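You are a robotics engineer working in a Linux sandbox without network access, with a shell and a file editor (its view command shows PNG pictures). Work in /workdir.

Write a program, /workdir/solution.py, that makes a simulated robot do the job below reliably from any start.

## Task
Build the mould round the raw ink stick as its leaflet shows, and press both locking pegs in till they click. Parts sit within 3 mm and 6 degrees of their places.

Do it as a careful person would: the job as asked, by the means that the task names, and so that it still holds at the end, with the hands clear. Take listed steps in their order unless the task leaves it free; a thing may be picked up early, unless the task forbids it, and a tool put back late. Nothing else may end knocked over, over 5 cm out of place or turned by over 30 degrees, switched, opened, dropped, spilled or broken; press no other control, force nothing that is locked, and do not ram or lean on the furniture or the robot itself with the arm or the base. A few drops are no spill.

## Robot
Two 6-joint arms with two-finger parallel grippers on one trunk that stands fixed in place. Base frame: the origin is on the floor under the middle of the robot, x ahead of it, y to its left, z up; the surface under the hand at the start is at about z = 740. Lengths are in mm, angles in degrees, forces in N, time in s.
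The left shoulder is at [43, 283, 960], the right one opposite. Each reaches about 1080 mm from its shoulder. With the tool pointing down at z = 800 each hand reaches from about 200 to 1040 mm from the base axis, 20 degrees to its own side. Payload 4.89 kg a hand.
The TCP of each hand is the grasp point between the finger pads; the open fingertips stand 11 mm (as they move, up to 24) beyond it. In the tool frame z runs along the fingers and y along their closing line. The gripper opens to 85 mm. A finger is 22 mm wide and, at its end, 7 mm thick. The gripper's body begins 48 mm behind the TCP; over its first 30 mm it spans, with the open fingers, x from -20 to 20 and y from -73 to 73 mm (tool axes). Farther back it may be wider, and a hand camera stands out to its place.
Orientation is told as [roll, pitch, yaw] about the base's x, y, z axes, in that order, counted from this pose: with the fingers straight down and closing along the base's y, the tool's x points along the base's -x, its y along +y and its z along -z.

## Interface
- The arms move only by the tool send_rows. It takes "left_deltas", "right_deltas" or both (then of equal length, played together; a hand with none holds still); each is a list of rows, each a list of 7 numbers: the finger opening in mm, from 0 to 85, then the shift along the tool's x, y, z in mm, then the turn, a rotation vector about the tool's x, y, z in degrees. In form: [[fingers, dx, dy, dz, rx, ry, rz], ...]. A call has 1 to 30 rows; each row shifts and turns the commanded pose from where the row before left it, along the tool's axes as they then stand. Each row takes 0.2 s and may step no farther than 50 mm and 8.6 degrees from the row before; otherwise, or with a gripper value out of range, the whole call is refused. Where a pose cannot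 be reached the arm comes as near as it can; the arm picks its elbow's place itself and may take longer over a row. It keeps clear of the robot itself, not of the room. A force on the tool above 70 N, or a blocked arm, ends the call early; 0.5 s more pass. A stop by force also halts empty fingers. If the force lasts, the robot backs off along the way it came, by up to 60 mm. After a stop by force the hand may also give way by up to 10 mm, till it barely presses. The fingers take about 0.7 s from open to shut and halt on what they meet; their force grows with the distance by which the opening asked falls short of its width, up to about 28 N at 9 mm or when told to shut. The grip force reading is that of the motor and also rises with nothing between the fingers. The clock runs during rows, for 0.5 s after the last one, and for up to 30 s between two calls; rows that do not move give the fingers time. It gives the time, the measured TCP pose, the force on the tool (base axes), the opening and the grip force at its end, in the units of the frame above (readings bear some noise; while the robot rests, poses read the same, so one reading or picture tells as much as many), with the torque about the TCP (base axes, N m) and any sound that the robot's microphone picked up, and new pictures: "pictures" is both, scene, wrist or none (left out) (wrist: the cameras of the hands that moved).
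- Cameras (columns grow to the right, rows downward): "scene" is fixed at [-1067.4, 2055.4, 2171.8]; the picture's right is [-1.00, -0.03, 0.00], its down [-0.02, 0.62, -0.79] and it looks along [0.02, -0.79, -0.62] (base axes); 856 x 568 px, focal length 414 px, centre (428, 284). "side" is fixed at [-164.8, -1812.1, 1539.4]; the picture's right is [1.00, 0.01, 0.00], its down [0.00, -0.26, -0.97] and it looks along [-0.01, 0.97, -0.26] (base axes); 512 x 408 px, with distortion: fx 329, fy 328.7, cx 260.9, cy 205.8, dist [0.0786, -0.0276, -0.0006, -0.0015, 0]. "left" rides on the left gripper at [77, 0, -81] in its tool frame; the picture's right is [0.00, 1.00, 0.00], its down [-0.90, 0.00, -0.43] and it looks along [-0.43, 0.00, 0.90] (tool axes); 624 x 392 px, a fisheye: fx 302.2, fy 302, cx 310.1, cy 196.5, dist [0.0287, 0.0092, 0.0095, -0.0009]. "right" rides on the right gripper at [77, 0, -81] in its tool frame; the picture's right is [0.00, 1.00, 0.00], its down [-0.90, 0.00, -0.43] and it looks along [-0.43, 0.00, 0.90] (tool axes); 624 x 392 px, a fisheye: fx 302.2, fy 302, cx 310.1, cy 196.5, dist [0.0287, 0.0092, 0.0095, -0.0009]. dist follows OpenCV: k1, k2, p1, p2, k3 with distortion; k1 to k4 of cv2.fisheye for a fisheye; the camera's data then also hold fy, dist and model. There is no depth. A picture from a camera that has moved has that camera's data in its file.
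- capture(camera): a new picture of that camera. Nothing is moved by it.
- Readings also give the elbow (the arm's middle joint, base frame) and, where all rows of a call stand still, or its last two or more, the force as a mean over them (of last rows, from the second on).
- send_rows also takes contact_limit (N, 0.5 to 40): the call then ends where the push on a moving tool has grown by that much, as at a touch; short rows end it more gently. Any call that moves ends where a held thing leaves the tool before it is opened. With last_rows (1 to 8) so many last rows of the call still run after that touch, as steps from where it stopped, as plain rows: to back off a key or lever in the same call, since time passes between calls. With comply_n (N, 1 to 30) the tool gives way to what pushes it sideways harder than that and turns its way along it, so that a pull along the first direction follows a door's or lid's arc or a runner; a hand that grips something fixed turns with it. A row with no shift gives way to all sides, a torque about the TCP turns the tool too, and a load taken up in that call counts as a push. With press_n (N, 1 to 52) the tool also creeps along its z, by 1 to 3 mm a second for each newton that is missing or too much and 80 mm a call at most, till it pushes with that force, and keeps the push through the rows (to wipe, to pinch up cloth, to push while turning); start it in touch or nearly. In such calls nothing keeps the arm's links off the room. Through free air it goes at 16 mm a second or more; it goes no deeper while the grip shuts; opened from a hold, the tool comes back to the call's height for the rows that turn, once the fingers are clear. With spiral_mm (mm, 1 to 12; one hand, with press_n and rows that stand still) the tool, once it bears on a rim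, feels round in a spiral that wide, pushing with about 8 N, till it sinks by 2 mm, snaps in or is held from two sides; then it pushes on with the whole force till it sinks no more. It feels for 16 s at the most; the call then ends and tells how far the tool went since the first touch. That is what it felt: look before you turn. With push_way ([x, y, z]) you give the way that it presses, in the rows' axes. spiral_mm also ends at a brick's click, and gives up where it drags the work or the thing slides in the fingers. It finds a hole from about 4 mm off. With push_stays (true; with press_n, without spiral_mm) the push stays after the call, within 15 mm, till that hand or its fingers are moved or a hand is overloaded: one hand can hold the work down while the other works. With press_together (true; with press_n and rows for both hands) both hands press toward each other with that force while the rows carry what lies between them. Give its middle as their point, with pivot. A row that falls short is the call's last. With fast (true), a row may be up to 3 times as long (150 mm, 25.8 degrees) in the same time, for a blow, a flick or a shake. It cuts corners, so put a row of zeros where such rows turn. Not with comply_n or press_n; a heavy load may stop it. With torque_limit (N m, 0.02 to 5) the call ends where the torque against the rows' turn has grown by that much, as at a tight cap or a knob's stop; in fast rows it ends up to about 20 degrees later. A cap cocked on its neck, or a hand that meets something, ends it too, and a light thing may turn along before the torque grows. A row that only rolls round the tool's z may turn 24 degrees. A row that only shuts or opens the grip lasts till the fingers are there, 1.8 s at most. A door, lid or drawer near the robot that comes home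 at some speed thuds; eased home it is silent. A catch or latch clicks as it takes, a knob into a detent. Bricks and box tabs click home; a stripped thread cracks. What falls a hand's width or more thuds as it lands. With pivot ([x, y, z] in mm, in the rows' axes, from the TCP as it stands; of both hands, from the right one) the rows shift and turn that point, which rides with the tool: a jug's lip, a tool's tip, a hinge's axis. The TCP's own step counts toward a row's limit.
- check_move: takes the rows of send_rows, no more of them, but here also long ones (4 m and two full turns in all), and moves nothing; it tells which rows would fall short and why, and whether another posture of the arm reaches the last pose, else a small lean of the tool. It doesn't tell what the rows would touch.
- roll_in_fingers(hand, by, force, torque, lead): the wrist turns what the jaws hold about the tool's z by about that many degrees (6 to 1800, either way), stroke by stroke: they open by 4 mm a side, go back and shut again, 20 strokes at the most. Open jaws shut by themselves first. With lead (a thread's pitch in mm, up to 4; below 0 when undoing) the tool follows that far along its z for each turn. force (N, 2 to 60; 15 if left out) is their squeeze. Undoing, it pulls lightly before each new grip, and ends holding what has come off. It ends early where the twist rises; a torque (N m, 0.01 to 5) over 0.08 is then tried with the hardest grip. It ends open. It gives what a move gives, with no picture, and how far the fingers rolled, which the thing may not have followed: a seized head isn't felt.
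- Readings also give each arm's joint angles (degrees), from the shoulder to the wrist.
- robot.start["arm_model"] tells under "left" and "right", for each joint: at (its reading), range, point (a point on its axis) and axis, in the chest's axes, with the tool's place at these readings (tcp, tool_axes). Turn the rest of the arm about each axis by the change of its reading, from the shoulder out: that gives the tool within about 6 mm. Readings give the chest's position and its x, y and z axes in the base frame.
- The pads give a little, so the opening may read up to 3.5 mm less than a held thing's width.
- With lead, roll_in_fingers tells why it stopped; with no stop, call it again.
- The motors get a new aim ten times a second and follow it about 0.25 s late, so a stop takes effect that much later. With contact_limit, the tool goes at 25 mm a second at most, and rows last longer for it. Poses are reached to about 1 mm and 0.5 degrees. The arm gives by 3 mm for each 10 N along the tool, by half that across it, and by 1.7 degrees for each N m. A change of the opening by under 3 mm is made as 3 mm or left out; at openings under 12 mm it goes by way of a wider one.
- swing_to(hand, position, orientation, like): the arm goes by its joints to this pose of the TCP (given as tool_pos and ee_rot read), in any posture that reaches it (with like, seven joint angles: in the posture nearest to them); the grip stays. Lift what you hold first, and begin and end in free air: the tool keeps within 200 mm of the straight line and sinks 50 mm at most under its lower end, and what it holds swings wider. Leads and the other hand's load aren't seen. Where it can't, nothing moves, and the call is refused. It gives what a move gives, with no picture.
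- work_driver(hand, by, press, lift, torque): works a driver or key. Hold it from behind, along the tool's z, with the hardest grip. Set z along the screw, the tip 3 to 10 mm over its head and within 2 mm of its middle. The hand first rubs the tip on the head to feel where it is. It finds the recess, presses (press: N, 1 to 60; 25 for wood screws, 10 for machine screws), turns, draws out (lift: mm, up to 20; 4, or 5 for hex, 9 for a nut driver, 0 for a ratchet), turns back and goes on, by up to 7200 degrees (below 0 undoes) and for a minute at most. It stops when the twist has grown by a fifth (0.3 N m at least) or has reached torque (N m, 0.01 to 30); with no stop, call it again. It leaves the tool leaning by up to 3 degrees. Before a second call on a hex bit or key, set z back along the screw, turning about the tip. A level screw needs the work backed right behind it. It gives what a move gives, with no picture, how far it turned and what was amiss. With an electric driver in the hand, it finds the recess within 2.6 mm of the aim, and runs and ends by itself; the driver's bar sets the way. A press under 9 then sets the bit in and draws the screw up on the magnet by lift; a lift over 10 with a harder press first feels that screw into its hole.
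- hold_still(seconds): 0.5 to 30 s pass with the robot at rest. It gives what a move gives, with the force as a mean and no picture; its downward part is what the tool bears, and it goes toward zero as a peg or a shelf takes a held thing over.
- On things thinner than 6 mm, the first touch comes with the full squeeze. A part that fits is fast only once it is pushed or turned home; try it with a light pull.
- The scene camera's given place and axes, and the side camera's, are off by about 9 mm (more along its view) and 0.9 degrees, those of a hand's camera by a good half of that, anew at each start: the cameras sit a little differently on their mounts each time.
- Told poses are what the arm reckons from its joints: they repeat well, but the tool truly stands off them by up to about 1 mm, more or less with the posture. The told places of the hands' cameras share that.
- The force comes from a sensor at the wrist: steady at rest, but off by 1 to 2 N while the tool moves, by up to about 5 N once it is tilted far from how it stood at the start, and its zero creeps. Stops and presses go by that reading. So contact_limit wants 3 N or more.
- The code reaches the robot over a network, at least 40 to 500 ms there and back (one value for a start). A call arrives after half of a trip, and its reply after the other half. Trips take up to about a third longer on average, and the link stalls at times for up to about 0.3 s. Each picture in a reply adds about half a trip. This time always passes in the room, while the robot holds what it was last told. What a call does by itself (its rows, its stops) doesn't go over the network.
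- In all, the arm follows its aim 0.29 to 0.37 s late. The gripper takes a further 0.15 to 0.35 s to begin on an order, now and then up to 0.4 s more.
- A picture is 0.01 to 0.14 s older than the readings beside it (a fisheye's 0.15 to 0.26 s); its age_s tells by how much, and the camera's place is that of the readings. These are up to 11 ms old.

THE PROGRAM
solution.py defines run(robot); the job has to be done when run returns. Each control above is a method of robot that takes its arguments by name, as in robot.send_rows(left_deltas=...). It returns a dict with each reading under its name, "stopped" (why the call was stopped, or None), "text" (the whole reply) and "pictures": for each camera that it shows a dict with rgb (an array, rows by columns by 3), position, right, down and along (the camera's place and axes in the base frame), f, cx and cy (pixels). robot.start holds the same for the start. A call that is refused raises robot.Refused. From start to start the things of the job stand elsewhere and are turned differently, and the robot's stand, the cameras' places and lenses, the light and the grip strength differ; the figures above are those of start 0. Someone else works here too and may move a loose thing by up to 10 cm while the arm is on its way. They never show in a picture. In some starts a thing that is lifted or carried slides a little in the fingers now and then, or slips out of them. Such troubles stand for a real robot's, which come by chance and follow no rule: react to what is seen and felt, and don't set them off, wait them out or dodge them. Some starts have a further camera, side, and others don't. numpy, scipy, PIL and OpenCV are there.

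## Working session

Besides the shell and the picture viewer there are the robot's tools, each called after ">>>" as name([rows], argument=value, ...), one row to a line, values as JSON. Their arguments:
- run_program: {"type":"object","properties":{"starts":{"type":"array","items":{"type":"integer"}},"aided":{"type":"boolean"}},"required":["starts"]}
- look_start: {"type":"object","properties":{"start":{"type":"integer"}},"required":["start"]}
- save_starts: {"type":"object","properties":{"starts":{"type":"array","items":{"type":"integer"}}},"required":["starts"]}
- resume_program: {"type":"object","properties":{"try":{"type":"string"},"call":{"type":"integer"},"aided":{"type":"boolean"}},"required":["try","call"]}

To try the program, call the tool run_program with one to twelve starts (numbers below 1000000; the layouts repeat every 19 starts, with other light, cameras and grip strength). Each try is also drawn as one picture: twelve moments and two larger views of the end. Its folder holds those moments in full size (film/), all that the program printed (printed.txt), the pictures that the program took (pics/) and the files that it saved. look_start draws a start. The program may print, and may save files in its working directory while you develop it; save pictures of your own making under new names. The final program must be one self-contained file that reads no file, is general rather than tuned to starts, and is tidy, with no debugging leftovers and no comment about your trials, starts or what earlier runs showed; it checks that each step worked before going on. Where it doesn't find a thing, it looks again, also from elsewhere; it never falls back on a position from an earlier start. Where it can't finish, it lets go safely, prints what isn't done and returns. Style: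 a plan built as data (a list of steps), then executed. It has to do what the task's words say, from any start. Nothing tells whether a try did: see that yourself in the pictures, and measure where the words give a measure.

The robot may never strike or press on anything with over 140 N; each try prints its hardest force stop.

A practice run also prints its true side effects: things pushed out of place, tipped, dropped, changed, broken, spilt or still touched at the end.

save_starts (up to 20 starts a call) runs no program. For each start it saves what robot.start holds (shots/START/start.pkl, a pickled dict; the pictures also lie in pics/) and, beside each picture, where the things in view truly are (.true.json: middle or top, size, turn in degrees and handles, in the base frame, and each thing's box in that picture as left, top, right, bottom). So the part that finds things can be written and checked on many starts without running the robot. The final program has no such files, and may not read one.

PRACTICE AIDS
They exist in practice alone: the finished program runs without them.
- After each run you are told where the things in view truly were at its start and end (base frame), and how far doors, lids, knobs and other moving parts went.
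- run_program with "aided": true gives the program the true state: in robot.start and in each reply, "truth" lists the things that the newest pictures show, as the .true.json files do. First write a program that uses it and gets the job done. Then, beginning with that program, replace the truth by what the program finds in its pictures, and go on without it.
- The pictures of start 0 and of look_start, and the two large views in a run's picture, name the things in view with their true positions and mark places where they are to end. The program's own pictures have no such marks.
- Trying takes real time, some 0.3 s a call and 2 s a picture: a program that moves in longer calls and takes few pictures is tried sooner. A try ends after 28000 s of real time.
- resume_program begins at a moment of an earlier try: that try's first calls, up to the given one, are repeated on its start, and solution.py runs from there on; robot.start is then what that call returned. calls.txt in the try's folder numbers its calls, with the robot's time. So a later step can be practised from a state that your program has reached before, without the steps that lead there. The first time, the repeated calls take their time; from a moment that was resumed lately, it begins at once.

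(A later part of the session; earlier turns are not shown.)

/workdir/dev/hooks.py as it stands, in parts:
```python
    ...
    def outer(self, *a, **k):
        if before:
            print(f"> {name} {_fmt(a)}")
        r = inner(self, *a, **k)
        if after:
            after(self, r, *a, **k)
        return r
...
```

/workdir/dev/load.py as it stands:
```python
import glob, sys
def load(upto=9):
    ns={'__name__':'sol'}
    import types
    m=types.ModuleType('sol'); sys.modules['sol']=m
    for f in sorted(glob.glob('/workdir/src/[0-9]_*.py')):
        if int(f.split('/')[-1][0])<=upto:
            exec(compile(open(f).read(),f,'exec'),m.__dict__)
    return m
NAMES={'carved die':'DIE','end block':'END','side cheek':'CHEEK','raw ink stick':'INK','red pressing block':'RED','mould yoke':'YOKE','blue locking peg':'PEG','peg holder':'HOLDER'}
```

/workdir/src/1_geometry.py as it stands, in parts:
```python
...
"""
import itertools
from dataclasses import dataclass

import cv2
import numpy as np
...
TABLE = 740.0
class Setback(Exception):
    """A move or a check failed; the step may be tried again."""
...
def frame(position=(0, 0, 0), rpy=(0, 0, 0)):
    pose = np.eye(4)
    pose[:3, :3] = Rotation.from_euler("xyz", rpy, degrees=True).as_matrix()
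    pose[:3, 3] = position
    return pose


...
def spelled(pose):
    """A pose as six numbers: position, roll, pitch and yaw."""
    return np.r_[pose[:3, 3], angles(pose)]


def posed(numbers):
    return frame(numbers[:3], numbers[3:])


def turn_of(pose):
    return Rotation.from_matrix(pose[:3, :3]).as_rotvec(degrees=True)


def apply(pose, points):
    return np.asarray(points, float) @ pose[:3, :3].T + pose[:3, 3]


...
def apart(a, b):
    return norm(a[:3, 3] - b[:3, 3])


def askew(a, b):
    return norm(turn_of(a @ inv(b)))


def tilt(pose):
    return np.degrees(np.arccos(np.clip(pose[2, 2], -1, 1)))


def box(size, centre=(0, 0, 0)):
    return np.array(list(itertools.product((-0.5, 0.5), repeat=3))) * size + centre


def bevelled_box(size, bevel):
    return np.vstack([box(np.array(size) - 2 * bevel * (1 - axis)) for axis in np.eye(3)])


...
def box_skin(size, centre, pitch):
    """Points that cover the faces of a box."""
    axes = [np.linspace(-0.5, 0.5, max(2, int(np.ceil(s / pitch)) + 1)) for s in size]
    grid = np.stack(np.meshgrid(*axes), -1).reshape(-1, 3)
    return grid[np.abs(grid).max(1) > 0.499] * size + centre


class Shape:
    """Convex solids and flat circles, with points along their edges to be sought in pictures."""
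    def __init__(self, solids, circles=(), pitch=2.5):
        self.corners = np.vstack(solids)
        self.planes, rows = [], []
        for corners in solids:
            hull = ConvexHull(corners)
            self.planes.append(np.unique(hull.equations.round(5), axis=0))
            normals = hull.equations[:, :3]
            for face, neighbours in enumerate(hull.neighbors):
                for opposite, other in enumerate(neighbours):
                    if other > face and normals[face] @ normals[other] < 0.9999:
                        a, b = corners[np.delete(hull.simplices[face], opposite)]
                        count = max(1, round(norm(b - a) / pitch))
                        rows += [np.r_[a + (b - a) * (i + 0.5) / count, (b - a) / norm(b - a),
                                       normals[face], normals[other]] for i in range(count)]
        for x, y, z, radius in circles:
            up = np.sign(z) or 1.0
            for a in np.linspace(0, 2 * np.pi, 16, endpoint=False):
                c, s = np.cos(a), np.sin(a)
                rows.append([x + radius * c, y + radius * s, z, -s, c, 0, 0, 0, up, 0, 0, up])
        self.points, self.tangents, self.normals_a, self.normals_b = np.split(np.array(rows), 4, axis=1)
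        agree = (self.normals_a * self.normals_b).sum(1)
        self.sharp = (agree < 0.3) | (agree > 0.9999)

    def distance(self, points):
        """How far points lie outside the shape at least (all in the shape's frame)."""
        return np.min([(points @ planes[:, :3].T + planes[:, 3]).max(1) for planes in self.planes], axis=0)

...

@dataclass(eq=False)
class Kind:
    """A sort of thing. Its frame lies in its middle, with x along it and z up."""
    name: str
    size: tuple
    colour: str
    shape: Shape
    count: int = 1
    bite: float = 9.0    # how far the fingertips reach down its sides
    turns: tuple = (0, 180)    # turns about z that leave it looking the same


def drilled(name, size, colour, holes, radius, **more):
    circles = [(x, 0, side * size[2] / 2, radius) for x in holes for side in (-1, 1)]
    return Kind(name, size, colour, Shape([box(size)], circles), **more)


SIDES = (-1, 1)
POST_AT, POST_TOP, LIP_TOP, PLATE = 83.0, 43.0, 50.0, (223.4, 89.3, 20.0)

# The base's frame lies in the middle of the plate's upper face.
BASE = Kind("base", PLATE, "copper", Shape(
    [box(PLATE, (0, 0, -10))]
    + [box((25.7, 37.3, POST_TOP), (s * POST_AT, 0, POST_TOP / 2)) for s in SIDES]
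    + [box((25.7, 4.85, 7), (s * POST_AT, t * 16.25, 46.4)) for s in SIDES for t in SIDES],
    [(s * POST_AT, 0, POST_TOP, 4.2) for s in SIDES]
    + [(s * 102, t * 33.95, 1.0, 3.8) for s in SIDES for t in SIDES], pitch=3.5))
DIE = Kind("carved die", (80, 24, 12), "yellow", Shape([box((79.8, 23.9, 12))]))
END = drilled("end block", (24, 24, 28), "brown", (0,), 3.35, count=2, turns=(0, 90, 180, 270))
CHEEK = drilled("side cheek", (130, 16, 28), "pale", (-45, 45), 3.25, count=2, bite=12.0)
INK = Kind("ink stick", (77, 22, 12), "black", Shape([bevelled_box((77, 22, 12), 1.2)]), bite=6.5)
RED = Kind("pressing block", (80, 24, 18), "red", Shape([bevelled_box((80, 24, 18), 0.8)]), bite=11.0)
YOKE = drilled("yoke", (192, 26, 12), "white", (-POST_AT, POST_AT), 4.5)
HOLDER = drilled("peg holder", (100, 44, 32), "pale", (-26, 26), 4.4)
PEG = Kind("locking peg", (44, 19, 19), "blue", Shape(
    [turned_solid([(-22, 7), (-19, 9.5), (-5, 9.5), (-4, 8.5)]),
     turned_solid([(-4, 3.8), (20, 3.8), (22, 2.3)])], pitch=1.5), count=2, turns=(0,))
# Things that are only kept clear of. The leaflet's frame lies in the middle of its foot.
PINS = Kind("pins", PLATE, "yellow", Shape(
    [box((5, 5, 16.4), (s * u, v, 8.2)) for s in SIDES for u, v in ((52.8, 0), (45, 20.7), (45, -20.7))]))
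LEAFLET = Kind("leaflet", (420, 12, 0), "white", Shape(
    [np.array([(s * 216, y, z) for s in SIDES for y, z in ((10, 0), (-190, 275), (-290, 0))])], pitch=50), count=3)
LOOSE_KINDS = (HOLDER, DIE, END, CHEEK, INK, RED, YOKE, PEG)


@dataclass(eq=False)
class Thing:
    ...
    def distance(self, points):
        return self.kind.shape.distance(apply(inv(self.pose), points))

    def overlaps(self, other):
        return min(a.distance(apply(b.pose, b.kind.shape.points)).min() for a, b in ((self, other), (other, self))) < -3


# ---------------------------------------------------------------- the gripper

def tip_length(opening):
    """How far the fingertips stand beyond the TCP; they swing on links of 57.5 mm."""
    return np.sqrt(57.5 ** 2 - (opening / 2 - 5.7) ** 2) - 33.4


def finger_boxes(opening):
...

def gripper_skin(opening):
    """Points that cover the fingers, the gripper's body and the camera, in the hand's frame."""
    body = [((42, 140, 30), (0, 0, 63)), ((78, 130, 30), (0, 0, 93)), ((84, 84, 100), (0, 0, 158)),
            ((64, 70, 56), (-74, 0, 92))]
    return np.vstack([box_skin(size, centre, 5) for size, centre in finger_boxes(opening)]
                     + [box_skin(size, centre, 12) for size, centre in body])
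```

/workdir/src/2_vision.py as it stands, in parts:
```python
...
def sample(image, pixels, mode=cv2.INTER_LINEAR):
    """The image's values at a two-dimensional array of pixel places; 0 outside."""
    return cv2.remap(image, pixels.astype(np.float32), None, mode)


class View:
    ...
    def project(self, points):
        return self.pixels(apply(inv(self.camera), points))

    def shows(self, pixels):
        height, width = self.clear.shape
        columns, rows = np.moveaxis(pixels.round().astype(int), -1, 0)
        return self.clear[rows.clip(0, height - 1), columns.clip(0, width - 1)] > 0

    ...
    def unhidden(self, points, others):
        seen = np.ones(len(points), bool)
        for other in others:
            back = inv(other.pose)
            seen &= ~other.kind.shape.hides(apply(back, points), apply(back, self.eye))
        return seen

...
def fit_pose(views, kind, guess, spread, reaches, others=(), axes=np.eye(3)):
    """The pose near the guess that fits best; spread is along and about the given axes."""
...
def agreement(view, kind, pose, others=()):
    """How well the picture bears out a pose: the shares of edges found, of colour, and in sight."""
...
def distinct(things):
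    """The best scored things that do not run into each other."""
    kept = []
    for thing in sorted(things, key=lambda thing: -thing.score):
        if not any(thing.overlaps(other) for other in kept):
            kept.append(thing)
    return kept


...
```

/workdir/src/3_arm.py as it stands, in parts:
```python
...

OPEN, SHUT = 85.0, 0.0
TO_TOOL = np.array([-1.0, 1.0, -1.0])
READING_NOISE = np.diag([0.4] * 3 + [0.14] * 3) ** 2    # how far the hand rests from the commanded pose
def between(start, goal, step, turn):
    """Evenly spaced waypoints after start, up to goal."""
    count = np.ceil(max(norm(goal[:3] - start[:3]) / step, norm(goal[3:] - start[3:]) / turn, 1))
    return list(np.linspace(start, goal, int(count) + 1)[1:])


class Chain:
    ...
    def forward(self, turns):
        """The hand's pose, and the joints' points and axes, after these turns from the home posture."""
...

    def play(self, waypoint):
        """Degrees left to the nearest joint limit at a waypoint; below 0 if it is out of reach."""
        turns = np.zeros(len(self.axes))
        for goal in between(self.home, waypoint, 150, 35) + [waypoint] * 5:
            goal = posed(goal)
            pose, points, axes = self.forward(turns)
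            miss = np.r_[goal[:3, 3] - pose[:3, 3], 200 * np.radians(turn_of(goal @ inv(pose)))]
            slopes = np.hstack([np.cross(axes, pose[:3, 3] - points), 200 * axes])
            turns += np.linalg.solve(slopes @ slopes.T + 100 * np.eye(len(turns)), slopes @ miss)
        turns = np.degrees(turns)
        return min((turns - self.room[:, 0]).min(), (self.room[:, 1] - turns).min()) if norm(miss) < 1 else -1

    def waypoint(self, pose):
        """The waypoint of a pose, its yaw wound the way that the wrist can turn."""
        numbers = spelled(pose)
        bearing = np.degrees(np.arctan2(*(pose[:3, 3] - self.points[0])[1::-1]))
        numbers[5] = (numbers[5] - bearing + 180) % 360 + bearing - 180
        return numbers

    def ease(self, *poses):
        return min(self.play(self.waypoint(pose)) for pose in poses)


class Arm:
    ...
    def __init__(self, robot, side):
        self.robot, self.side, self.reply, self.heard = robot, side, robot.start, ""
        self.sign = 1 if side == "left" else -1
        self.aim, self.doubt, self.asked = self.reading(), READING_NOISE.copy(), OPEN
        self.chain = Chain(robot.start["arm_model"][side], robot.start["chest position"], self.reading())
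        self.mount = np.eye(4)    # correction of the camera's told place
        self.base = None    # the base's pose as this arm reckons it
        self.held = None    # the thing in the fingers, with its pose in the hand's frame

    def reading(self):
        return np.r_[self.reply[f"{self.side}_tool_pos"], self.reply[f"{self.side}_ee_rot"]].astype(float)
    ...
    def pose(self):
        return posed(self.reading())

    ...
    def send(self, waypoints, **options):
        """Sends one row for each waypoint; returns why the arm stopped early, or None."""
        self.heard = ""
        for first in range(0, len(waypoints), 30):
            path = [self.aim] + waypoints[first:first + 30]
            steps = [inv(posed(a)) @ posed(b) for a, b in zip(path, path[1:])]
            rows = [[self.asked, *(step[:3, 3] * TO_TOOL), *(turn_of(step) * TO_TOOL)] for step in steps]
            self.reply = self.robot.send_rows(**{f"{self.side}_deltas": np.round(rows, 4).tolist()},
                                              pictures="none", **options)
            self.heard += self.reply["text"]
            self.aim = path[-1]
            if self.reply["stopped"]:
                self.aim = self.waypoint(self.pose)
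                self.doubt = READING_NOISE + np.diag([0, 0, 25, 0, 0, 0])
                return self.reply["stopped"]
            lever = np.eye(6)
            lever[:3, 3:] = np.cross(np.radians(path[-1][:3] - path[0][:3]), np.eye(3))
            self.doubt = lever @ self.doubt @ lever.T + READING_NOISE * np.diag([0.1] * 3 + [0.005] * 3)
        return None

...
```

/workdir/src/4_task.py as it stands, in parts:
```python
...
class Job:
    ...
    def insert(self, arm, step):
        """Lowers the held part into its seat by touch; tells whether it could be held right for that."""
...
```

```bash
cd /workdir && cp -r src dev/src_v1 && python3 - <<'E'
import re
p='src/1_geometry.py'; s=open(p).read()
s=s.replace('''import itertools
from dataclasses import dataclass
''','''import itertools
from dataclasses import dataclass
from functools import lru_cache
''')
s=s.replace('''def bevelled_box(size, bevel):
    return np.vstack([box(np.array(size) - 2 * bevel * (1 - axis)) for axis in np.eye(3)])
''','''def rounded_box(size, radius):
    arc = [(np.cos(a), np.sin(a), 0) for a in np.radians((0, 30, 60))]
    ways = [np.roll(way, axis) for way in arc for axis in range(3)]
    return np.vstack([box(np.array(size) - 2 * radius * (1 - way)) for way in ways])
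''')
s=s.replace('''def askew(a, b):''','''def moved(pose, shift):
    return frame(shift) @ pose


def askew(a, b):''')
s=s.replace('''        self.corners = np.vstack(solids)
''','''        self.corners = np.vstack(solids)
        self.radius = norm(self.corners, axis=1).max()
''')
s=s.replace('''    turns: tuple = (0, 180)    # turns about z that leave it looking the same
''','''    turns: tuple = (0, 180)    # turns about z that leave it the same
    rolls: tuple = (0, 180)    # turns about x that leave it the same

    @property
    def symmetries(self):
        return [frame(rpy=(roll, 0, turn)) for roll in self.rolls for turn in self.turns]

    def half_height(self, attitude):
        return np.abs(attitude[2, :3]) @ self.size / 2
''')
s=s.replace('''Shape([box((79.8, 23.9, 12))]))''','''Shape([box((79.8, 23.9, 12))]), rolls=(0,))''')
s=s.replace("bevelled_box((77, 22, 12), 1.2)","rounded_box((76.6, 21.6, 11.8), 3)").replace("bevelled_box((80, 24, 18), 0.8)","rounded_box((79.8, 23.8, 18), 2)")
s=s.replace('''pitch=1.5), count=2, turns=(0,))''','''pitch=1.5),
    count=2, turns=(0,), rolls=tuple(range(0, 360, 15)))''')
s=s.replace('''LOOSE_KINDS = (HOLDER, DIE, END, CHEEK, INK, RED, YOKE, PEG)
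''','''LOOSE_KINDS = (HOLDER, DIE, END, CHEEK, INK, RED, YOKE, PEG)
# The ways in which a thing can rest: upright, upside down, on its sides and on its ends.
ATTITUDES = [frame(rpy=rpy) for rpy in ((0, 0, 0), (180, 0, 0), (90, 0, 0), (-90, 0, 0), (0, 90, 0), (0, -90, 0))]
''')
s=s.replace('''    def overlaps(self, other):
        return min(a.distance(apply(b.pose, b.kind.shape.points)).min() for a, b in ((self, other), (other, self))) < -3
''','''    def gap(self, other):
        """The room between two things; below 0 if they run into each other."""
        return min(a.distance(apply(b.pose, np.vstack([b.kind.shape.points, b.kind.shape.points / 2]))).min()
                   for a, b in ((self, other), (other, self)))


def clearance(things, points, enough=40.0):
    """The least distance from the points to the table and the things, up to what is enough."""
    room = min(enough, points[:, 2].min() - TABLE)
    for thing in things:
        near = norm(points - thing.pose[:3, 3], axis=1) < thing.kind.shape.radius + enough
        if near.any():
            room = min(room, thing.distance(points[near]).min())
    return room
''')
s=s.replace('''def gripper_skin(opening):''','''@lru_cache(maxsize=64)
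def gripper_skin(opening):''')
open(p,'w').write(s)
p='src/2_vision.py'; s=open(p).read()
s=s.replace("if not any(thing.overlaps(other) for other in kept):","if all(thing.gap(other) > -3 for other in kept):")
open(p,'w').write(s)
E
python3 dev/t_size.py 009_start2 009_start3 009_start1 2>&1 | cut -c1-260
```

```text
carved die 3 {'fartop': (0.05, 36), 'nearbot': (-0.07, 36), 'neartop': (0.05, 42), 'nearvert': (-0.11, 18), 'side': (0.02, 180)}
end block 7 {'fartop': (-0.3, 84), 'hole': (-0.0, 112), 'nearbot': (-0.12, 84), 'neartop': (-0.05, 98), 'nearvert': (-0.15, 126), 'side': (0.01, 112)}
side cheek 6 {'fartop': (0.04, 48), 'hole': (0.05, 192), 'neartop': (0.02, 48), 'side': (0.04, 600)}
ink stick 1 {'farvert': (0.71, 10), 'nearvert': (0.08, 10), 'side': (-0.04, 66)}
pressing block 2 {'fartop': (0.28, 20), 'hole': (0.49, 4), 'nearbot': (0.19, 16), 'nearvert': (0.12, 30), 'side': (0.05, 138)}
yoke 2 {'fartop': (-0.02, 23), 'hole': (0.03, 64), 'neartop': (-0.02, 24), 'side': (-0.03, 292)}
locking peg 6 {('head', -5): (-0.0, 71), ('head', -4): (-0.18, 52), ('head', -3): (-0.16, 30), ('head', -2): (-0.09, 33), ('head', -1): (-0.26, 86), ('shaft', -1): (0.19, 16), ('shaft', 0): (0.23, 33), ('shaft', 1): (0.22, 36), ('shaft', 2): (0.16, 48), ('shaf
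```

```bash
cd /workdir && python3 - <<'E'
p='src/1_geometry.py'; s=open(p).read()
s=s.replace("rounded_box((76.6, 21.6, 11.8), 3)","rounded_box((76.8, 21.6, 12), 2.3)").replace("rounded_box((79.8, 23.8, 18), 2)","rounded_box((79.9, 23.8, 18), 1.5)")
s=s.rstrip('\n')+'''


@dataclass(eq=False)
class Grasp:
    pose: np.ndarray    # of the hand, in the thing's frame
    width: float
    cost: float
    moves: float    # how often a part taken like this has to be laid down before it can go to its seat
    rests: tuple = ()    # the attitudes in which it can be laid down


def side_grasps(kind):
    """Grasps on any two opposite faces, straight and slanting, with what they cost in firmness."""
    core, middle = ((14, 5, 5), (-12, 0, 0)) if kind is PEG else (kind.size, (0, 0, 0))
    pad = box_skin((20, 0, 36), (0, 0, 19), 2)
    ways = [side * axis for axis in np.eye(3) for side in SIDES]
    for y, z in itertools.permutations(ways, 2):
        width = np.abs(y) @ kind.size
        if y @ z or width > OPEN - 5:
            continue
        face = np.eye(4)
        face[:3, :3], face[:3, 3] = np.column_stack([np.cross(y, z), y, z]), middle * (y == 0)
        length, _, height = np.abs(face[:3, :3].T) @ core
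        seats = kind is not PEG and any(askew(turn, face) < 1 for turn in kind.symmetries)
        shifts = [s for s in range(-96, 97, 4) if abs(s) <= length / 2 - 4 * (length > 20) and (abs(s) < 16 or s % 8 == 0)]
        for shift, bite, slant in itertools.product(shifts, {4.5, 6.5, 9, 12, kind.bite}, (0, -25, 25, -45, 45)):
            tips = frame((shift, 0, height / 2 - bite), (0, slant, 0))
            area = 4.0 * (np.abs(apply(tips, pad)[:, ::2]) <= (length / 2, height / 2)).all(1).sum()
            if area >= min(85, 0.9 * length * height):
                direct = seats and slant == 0 and bite <= kind.bite and abs(shift) <= max(4, min(length / 2 - 12, 56))
                cost = 3 * (kind.bite - bite) + abs(shift) / 4 if direct else max(0, 300 - area) / 12 + abs(shift) / 12
                yield Grasp(face @ tips @ frame((0, 0, tip_length(width))), width, cost + 10 * (width > 70),
                            0 if direct else np.inf)


@lru_cache(maxsize=None)
def grasps(kind):
    """All ways to take a part, and for each attitude how often it has to be laid down on the way to its seat."""
    found = list(side_grasps(kind))
    if kind is PEG:
        head = frame((-12.5, 0, 0), (0, 45, 180)) @ frame((-3.5, 0, tip_length(19) - 3.5))
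        found += [Grasp(attitude @ head, 19, 0, 0) for attitude in ATTITUDES[:4]]
    attitudes = range(4 if kind is PEG else 6)
    for grasp in found:
        skin = apply(grasp.pose, gripper_skin(grasp.width))
        grasp.rests = [k for k in attitudes if tilt(ATTITUDES[k] @ grasp.pose) < STEEPEST
                       and (skin @ ATTITUDES[k][2, :3]).min() > 1.9 - kind.half_height(ATTITUDES[k])]
    for _ in range(3):
        to_go = {k: min((grasp.moves for grasp in found if k in grasp.rests), default=np.inf) for k in attitudes}
        for grasp in found:
            grasp.moves = min([grasp.moves] + [1 + to_go[k] for k in grasp.rests])
    return found, to_go
'''
s=s.replace('''# ---------------------------------------------------------------- the gripper

''','''# ---------------------------------------------------------------- the gripper

OPEN, SHUT = 85.0, 0.0
STEEPEST = 70.0    # how far the hand may lean


''')
open(p,'w').write(s)
p='src/3_arm.py'; s=open(p).read()
s=s.replace("OPEN, SHUT = 85.0, 0.0\n","")
open(p,'w').write(s)
E
python3 - <<'E'
import sys,time,collections; sys.path.insert(0,'/workdir/dev')
from load import *
S=load(1)
for k in S.LOOSE_KINDS[1:]:
    t=time.time(); g,tg=S.grasps(k)
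    print(k.name,len(g),tg,collections.Counter(x.moves for x in g),round(time.time()-t,1))
    for a in range(6):
        c=[x for x in g if a in x.rests and x.moves==tg.get(a)]
        if c:
            b=min(c,key=lambda x:x.cost); print('   ',a,len(c),b.width,round(b.cost,1),S.spelled(S.ATTITUDES[a]@b.pose).round(0),b.rests)
E
```

```text
carved die 3296 {0: 0, 1: 2, 2: 1, 3: 1, 4: 1, 5: 1} Counter({2: 2482, inf: 476, 3: 150, 1: 122, 0: 66}) 0.6
    0 66 24.0 0.0 [  0.   0.  21.   0.  -0. 180.] [0]
    1 38 24.0 7.0 [-10.   0.  23.  -0. -25.   0.] [1, 4]
    2 3 80.0 18.3 [  0. -13.   5.   0.  65. -90.] [0, 2]
    3 3 80.0 18.3 [ 0. 13.  5.  0. 65. 90.] [0, 3]
    4 16 24.0 7.0 [23.  0. 10.  0. 65.  0.] [0, 4]
    5 16 24.0 7.0 [-23.   0.  10.   0.  65. 180.] [0, 5]
end block 2368 {0: 0, 1: 0, 2: 1, 3: 1, 4: 1, 5: 1} Counter({2: 1272, 1: 1000, 0: 72, inf: 24}) 0.4
    0 36 24.0 0.0 [ 0.  0. 29.  0. -0. 90.] [0]
    1 36 24.0 0.0 [ 0.  0. 29.  0.  0. 90.] [1]
    2 124 24.0 0.0 [  0. -10.  25.   0. -25.  90.] [0, 2]
    3 124 24.0 0.0 [  0. -10.  25.   0. -25.  90.] [1, 3]
    4 124 24.0 0.0 [ 10.   0.  25.   0. -25. 180.] [0, 4]
    5 124 24.0 0.0 [ 10.   0.  25.   0. -25. 180.] [1, 5]
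side cheek 3792 {0: 0, 1: 0, 2: 2, 3: 2, 4: 1, 5: 1} Counter({2: 1648, 1: 1392, 3: 416, 0: 272, inf: 64}) 0.6
    0 136 16.0 0.0 [  0.   0.  26.   0.  -0. 180.] [0]
    1 136 16.0 0.0 [ 0.  0. 26. -0. -0.  0.] [1]
    2 232 28.0 0.0 [-10.   0.  20.  -0. -25.   0.] [2, 4]
    3 232 28.0 0.0 [  10.   -0.   20.   -0.  -25. -180.] [3, 5]
    4 592 16.0 0.0 [ 10.   0.  78.   0. -25. 180.] [0, 4]
    5 592 16.0 0.0 [ 10.   0.  78.   0. -25. 180.] [1, 5]
ink stick 2992 {0: 0, 1: 0, 2: 1, 3: 1, 4: 1, 5: 1} Counter({2: 2236, inf: 420, 1: 248, 0: 88}) 0.5
    0 44 22.0 0.0 [  0.   0.  23.   0.  -0. 180.] [0]
    1 44 22.0 0.0 [ 0.  0. 23. -0. -0.  0.] [1]
    2 2 77.0 24.7 [ 0. 14. 10.  0. 65. 90.] [1, 2]
    3 2 77.0 24.7 [ 0. 14. 10.  0. 65. 90.] [0, 3]
    4 32 22.0 7.0 [-23.   0.  10.   0.  65. 180.] [1, 4]
    5 32 22.0 7.0 [-23.   0.  10.   0.  65. 180.] [0, 5]
pressing block 4536 {0: 0, 1: 0, 2: 1, 3: 1, 4: 1, 5: 1} Counter({2: 3036, 1: 1048, inf: 276, 0: 176}) 0.7
    0 88 24.0 0.0 [  0.   0.  22.   0.  -0. 180.] [0]
    1 88 24.0 0.0 [ 0.  0. 22. -0. -0.  0.] [1]
    2 42 80.0 10.0 [ 0. 12.  5.  0. 65. 90.] [1, 2]
    3 42 80.0 10.0 [ 0. 12.  5.  0. 65. 90.] [0, 3]
    4 200 24.0 0.0 [-24.   0.  10.   0.  65. 180.] [1, 4]
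    5 200 24.0 0.0 [ 19.   0.  17.   0. -45. 180.] [1, 5]
yoke 4936 {0: 0, 1: 0, 2: 2, 3: 2, 4: 1, 5: 1} Counter({2: 3560, 3: 588, 1: 320, inf: 240, 0: 228}) 0.8
    0 114 26.0 0.0 [  0.   0.  21.   0.  -0. 180.] [0]
    1 114 26.0 0.0 [ 0.  0. 21. -0. -0.  0.] [1]
    2 796 12.0 0.0 [109.   0.  10.  -0.  65.  -0.] [2, 5]
    3 796 12.0 0.0 [-109.   -0.   10.   -0.   65.  180.] [3, 4]
    4 96 26.0 7.0 [-23.   0.  10.   0.  65. 180.] [1, 4]
    5 96 26.0 7.0 [ 23.   0.  10.   0. -65. 180.] [1, 5]
locking peg 748 {0: inf, 1: inf, 2: inf, 3: inf} Counter({inf: 744, 0: 4}) 0.1
    0 40 19.0 11.0 [-12.   0.  17.   0.  -0. 180.] [0]
    1 40 19.0 11.0 [-12.   0.  17.  -0.  -0.   0.] [1]
    2 40 19.0 11.0 [-12.   0.  17.  -0.  -0.   0.] [2]
    3 40 19.0 11.0 [-12.  -0.  17.  -0.  -0. 180.] [3]
```

```bash
cd /workdir && sed -i 's/> 1.9 - kind.half_height/> 1.5 - kind.half_height/' src/1_geometry.py && cat >> src/2_vision.py <<'E'


def colour_volume(views, colour, cells, others):
    """For each cell of a grid in space, how well the views agree that it has this colour."""
    likes, seen = [], []
    for view in views:
        layer = view.any_shade[colour].astype(np.float32)
        for other in others:
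            if other.kind.colour == colour:
                outline = view.project(apply(other.pose, other.kind.shape.points)).round().astype(np.int32)
                cv2.fillConvexPoly(layer, cv2.convexHull(outline), 0.4)
        pixels = view.project(cells)
        seen.append(view.shows(pixels))
        likes.append(sample(layer, pixels.reshape(-1, *pixels.shape[-2:])).reshape(cells.shape[:-1]) * seen[-1])
    likes, seen = np.array(likes), np.array(seen)
    likely = np.sort(likes, axis=0)[-2] > 0.3
    points, likes, seen = cells[likely], likes[:, likely], seen[:, likely]
    seen &= [view.unhidden(points, others) for view in views]
    free = np.all([other.distance(points) > 0 for other in others], axis=0)
    volume = np.zeros(cells.shape[:-1], np.float32)
    volume[likely] = free * ((likes * seen).sum(0) / np.maximum(seen.sum(0), 2)) ** 2
    return volume


def fill_volume(views, kind, centre, others, pitch=3.0, reach=150, count=600):
    """Poses of a thing that fill the cells of its colour around centre, the best first."""
    corner = np.r_[centre[:2] - reach, TABLE - pitch]
    cells = corner + pitch * np.moveaxis(np.indices(np.r_[2 * reach, 2 * reach, 110] // int(pitch)), 0, -1)
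    if kind is PEG:
        marks = [("blue", box_skin((10, 10, 10), (-12, 0, 0), 5), 0.6),
                 ("yellow", np.outer(range(0, 20, 3), (1, 0, 0)), 0.4),
                 ("blue", box_skin((26, 28, 28), (-13, 0, 0), 9), -0.5)]
    else:
        marks = [(kind.colour, box_skin(np.subtract(kind.size, 5), 0, 9), 1.0),
                 (kind.colour, box_skin(np.add(kind.size, 8), 0, 12), -0.7)]
    volumes = {colour: np.pad(colour_volume(views, colour, cells[1:-1, 1:-1, 1:-1], others), 1)
               for colour in {mark[0] for mark in marks}}
    weights = cv2.blur(volumes[kind.colour], (4, 4)).ravel().astype(float) ** 3
    if weights.max() < 0.02:
        return []

    def merit(places, turns):
        total = 0
        for colour, points, weight in marks:
            spots = points @ turns.as_matrix().transpose(0, 2, 1) + places[:, None]
            index = ((spots - corner) / pitch).round().astype(int).clip(0, np.subtract(cells.shape[:3], 1))
            total += weight * volumes[colour][index[..., 0], index[..., 1], index[..., 2]].mean(1)
        return total

    dice = np.random.default_rng(0)
    places = cells.reshape(-1, 3)[dice.choice(len(weights), count, p=weights / weights.sum())]
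    turns = Rotation.from_euler("xyz", dice.normal(size=(count, 3)) * (300, 20, 300), degrees=True)
    merits = merit(places, turns)
    for stride in np.geomspace(1, 0.1, 80):
        shift = turns.apply(dice.normal(size=(count, 3)) * np.add(kind.size, 30) / 9 * stride)
        twist = dice.normal(size=(count, 3)) * np.array([1, 25 / kind.size[0], 25 / kind.size[0]]) * 0.7 * stride
        trial = merit(places + shift, turns * Rotation.from_rotvec(twist))
        better = (trial > merits)[:, None]
        places, turns = places + shift * better, turns * Rotation.from_rotvec(twist * better)
        merits = np.maximum(merits, trial)
    return [frame(places[k], turns[k].as_euler("xyz", degrees=True)) for k in np.argsort(-merits) if merits[k] > 0.15]


def levelled(pose):
    """The pose turned the least so that one of its axes stands upright."""
    up = pose[:3, np.abs(pose[2, :3]).argmax()]
    turn = Rotation.align_vectors([(0, 0, np.sign(up[2]))], [up])[0]
    return frame(pose[:3, 3], turn.as_euler("xyz", degrees=True)) @ moved(pose, -pose[:3, 3])


def measure_freely(views, kind, guess, others, reaches=(4, 2, 1)):
    """The thing near the guess, in any attitude, scored by how well all the views bear it out."""
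    pose = fit_pose(views, kind, guess, (6, 6, 6, 12, 12, 12), reaches, others)
    found, colour, in_sight = np.array([agreement(view, kind, pose, others) for view in views]).T
    score = (found * np.minimum(1, colour / 0.6)) @ in_sight / max(in_sight.sum(), 0.4 * len(views))
    depth = -clearance(others, apply(pose, kind.shape.points))
    return Thing(kind, pose, score - 0.1 * max(0, depth - 1.5))


def locate(views, kind, centre, others):
    """The thing of this kind that lies near centre, however it has fallen; its score tells how surely."""
    others = [other for other in others if norm(other.pose[:2, 3] - centre[:2]) < 200 + other.kind.shape.radius]
    roughs = []
    for pose in fill_volume(views, kind, centre, others):
        if len(roughs) < 4 and all(apart(pose, other) > 5 or abs(pose[:3, 0] @ other[:3, 0]) < 0.98 for other in roughs):
            roughs.append(pose)
    turns = [frame(rpy=(roll, pitch, 0)) for roll in ((0,) if kind is PEG else (0, 45, 90, 135))
             for pitch in ((0, 90) if kind is END else (0,))]
    guesses = [guess for pose in roughs for turn in turns for guess in (pose @ turn, levelled(pose @ turn))]
    found = sorted((measure_freely(views, kind, guess, others) for guess in guesses), key=lambda thing: -thing.score)
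    found = [measure_freely(views, kind, thing.pose, others, (2, 1, 0.5, 0.5)) for thing in found[:4]]
    return max(found, key=lambda thing: thing.score, default=Thing(kind, np.eye(4), 0))
E
python3 - <<'E'
p='/workdir/src/3_arm.py'; s=open(p).read()
old=s[s.index('    def play(self'):s.index('    def waypoint(self, pose):\n        """The waypoint of a pose, its yaw wound')]
new='''    def reach(self, pose):
        """Degrees left to the nearest joint limit at a pose (below 0 if out of reach), and the wrist's joints."""
        turns, waypoint = np.zeros(len(self.axes)), self.waypoint(pose)
        for goal in between(self.home, waypoint, 150, 35) + [waypoint] * 5:
            goal = posed(goal)
            pose, points, axes = self.forward(turns)
            miss = np.r_[goal[:3, 3] - pose[:3, 3], 200 * np.radians(turn_of(goal @ inv(pose)))]
            slopes = np.hstack([np.cross(axes, pose[:3, 3] - points), 200 * axes])
            turns += np.linalg.solve(slopes @ slopes.T + 100 * np.eye(len(turns)), slopes @ miss)
        turns = np.degrees(turns)
        wrist_bend = np.degrees(np.arccos(min(1, abs(axes[-1] @ axes[-3]))))
        play = min((turns - self.room[:, 0]).min(), (self.room[:, 1] - turns).min(), wrist_bend - 15)
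        return play if norm(miss) < 1 else -1, np.vstack([points[-3:-1], points[-1] + 100 * pose[:3, 2]])

'''
s=s.replace(old,new)
s=s.replace('''
    def ease(self, *poses):
        return min(self.play(self.waypoint(pose)) for pose in poses)
''','')
s=s.replace('''        self.held = None    # the thing in the fingers, with its pose in the hand's frame
''','''        self.held = None    # the thing in the fingers, with its pose in the hand's frame
        self.span = 0.0    # the opening with which it was taken
''')
s=s.replace('''    def waypoint(self, pose):
        """The waypoint of a pose, with the yaw nearest''','''    @property
    def has_lost_hold(self):
        return self.held is not None and self.opening < self.span - 4

    def waypoint(self, pose):
        """The waypoint of a pose, with the yaw nearest''')
s=s.replace('''                self.doubt = READING_NOISE + np.diag([0, 0, 25, 0, 0, 0])
                return self.reply["stopped"]
''','''                self.doubt = READING_NOISE + np.diag([0, 0, 25, 0, 0, 0])
            if self.has_lost_hold:
                raise Setback(f"the {self.held.kind.name} slipped from the fingers")
            if self.reply["stopped"]:
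                return self.reply["stopped"]
''')
open(p,'w').write(s)
E
grep -n "left the tool" runs/009_start*/printed.txt | sed 's/.*at \[/[/' | cut -c1-200
```

```text
[824.9, -39.4, 884.3, -0.2, 0.1, -19.6] aim [824.9, -39.4, 884.3, -0.2, 0.1, -19.6] F [-0.5, -0.1, 0.2] T [-0.01, -0.08, 0.0] open 0.0
runs/009_start0/printed.txt:121:set the second end block: the right arm stopped: stopped in row 8 (right hand): the held thing left the tool; the commanded pose is now the measured one
[797.9, 7.6, 885.1, -0.1, -0.3, -42.9] aim [797.9, 7.6, 885.1, -0.1, -0.3, -42.9] F [0.3, -0.2, 0.2] T [0.01, 0.01, 0.03] open 0.0
runs/009_start0/printed.txt:137:set the second end block: the right arm stopped: stopped in row 6 (right hand): the held thing left the tool; the commanded pose is now the measured one
[761.1, -116.9, 884.7, 0.1, -0.2, -23.0] aim [761.1, -116.9, 884.7, 0.1, -0.2, -23.0] F [0.3, 0.1, -0.6] T [-0.03, 0.04, 0.02] open 0.0
runs/009_start0/printed.txt:227:set the second side cheek: the right arm stopped: stopped in row 10 (right hand): the held thing left the tool; the commanded pose is now the measured one
[530.4, 227.1, 870.6, -0.1, -0.2, 20.7] aim [530.4, 227.1, 870.6, -0.1, -0.2, 20.7] F [-0.6, 0.3, -0.2] T [-0.06, -0.07, -0.01] open 0.0
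runs/009_start3/printed.txt:112:set the second end block: the left arm stopped: stopped in row 7 (left hand): the held thing left the tool; the commanded pose is now the measured one
```

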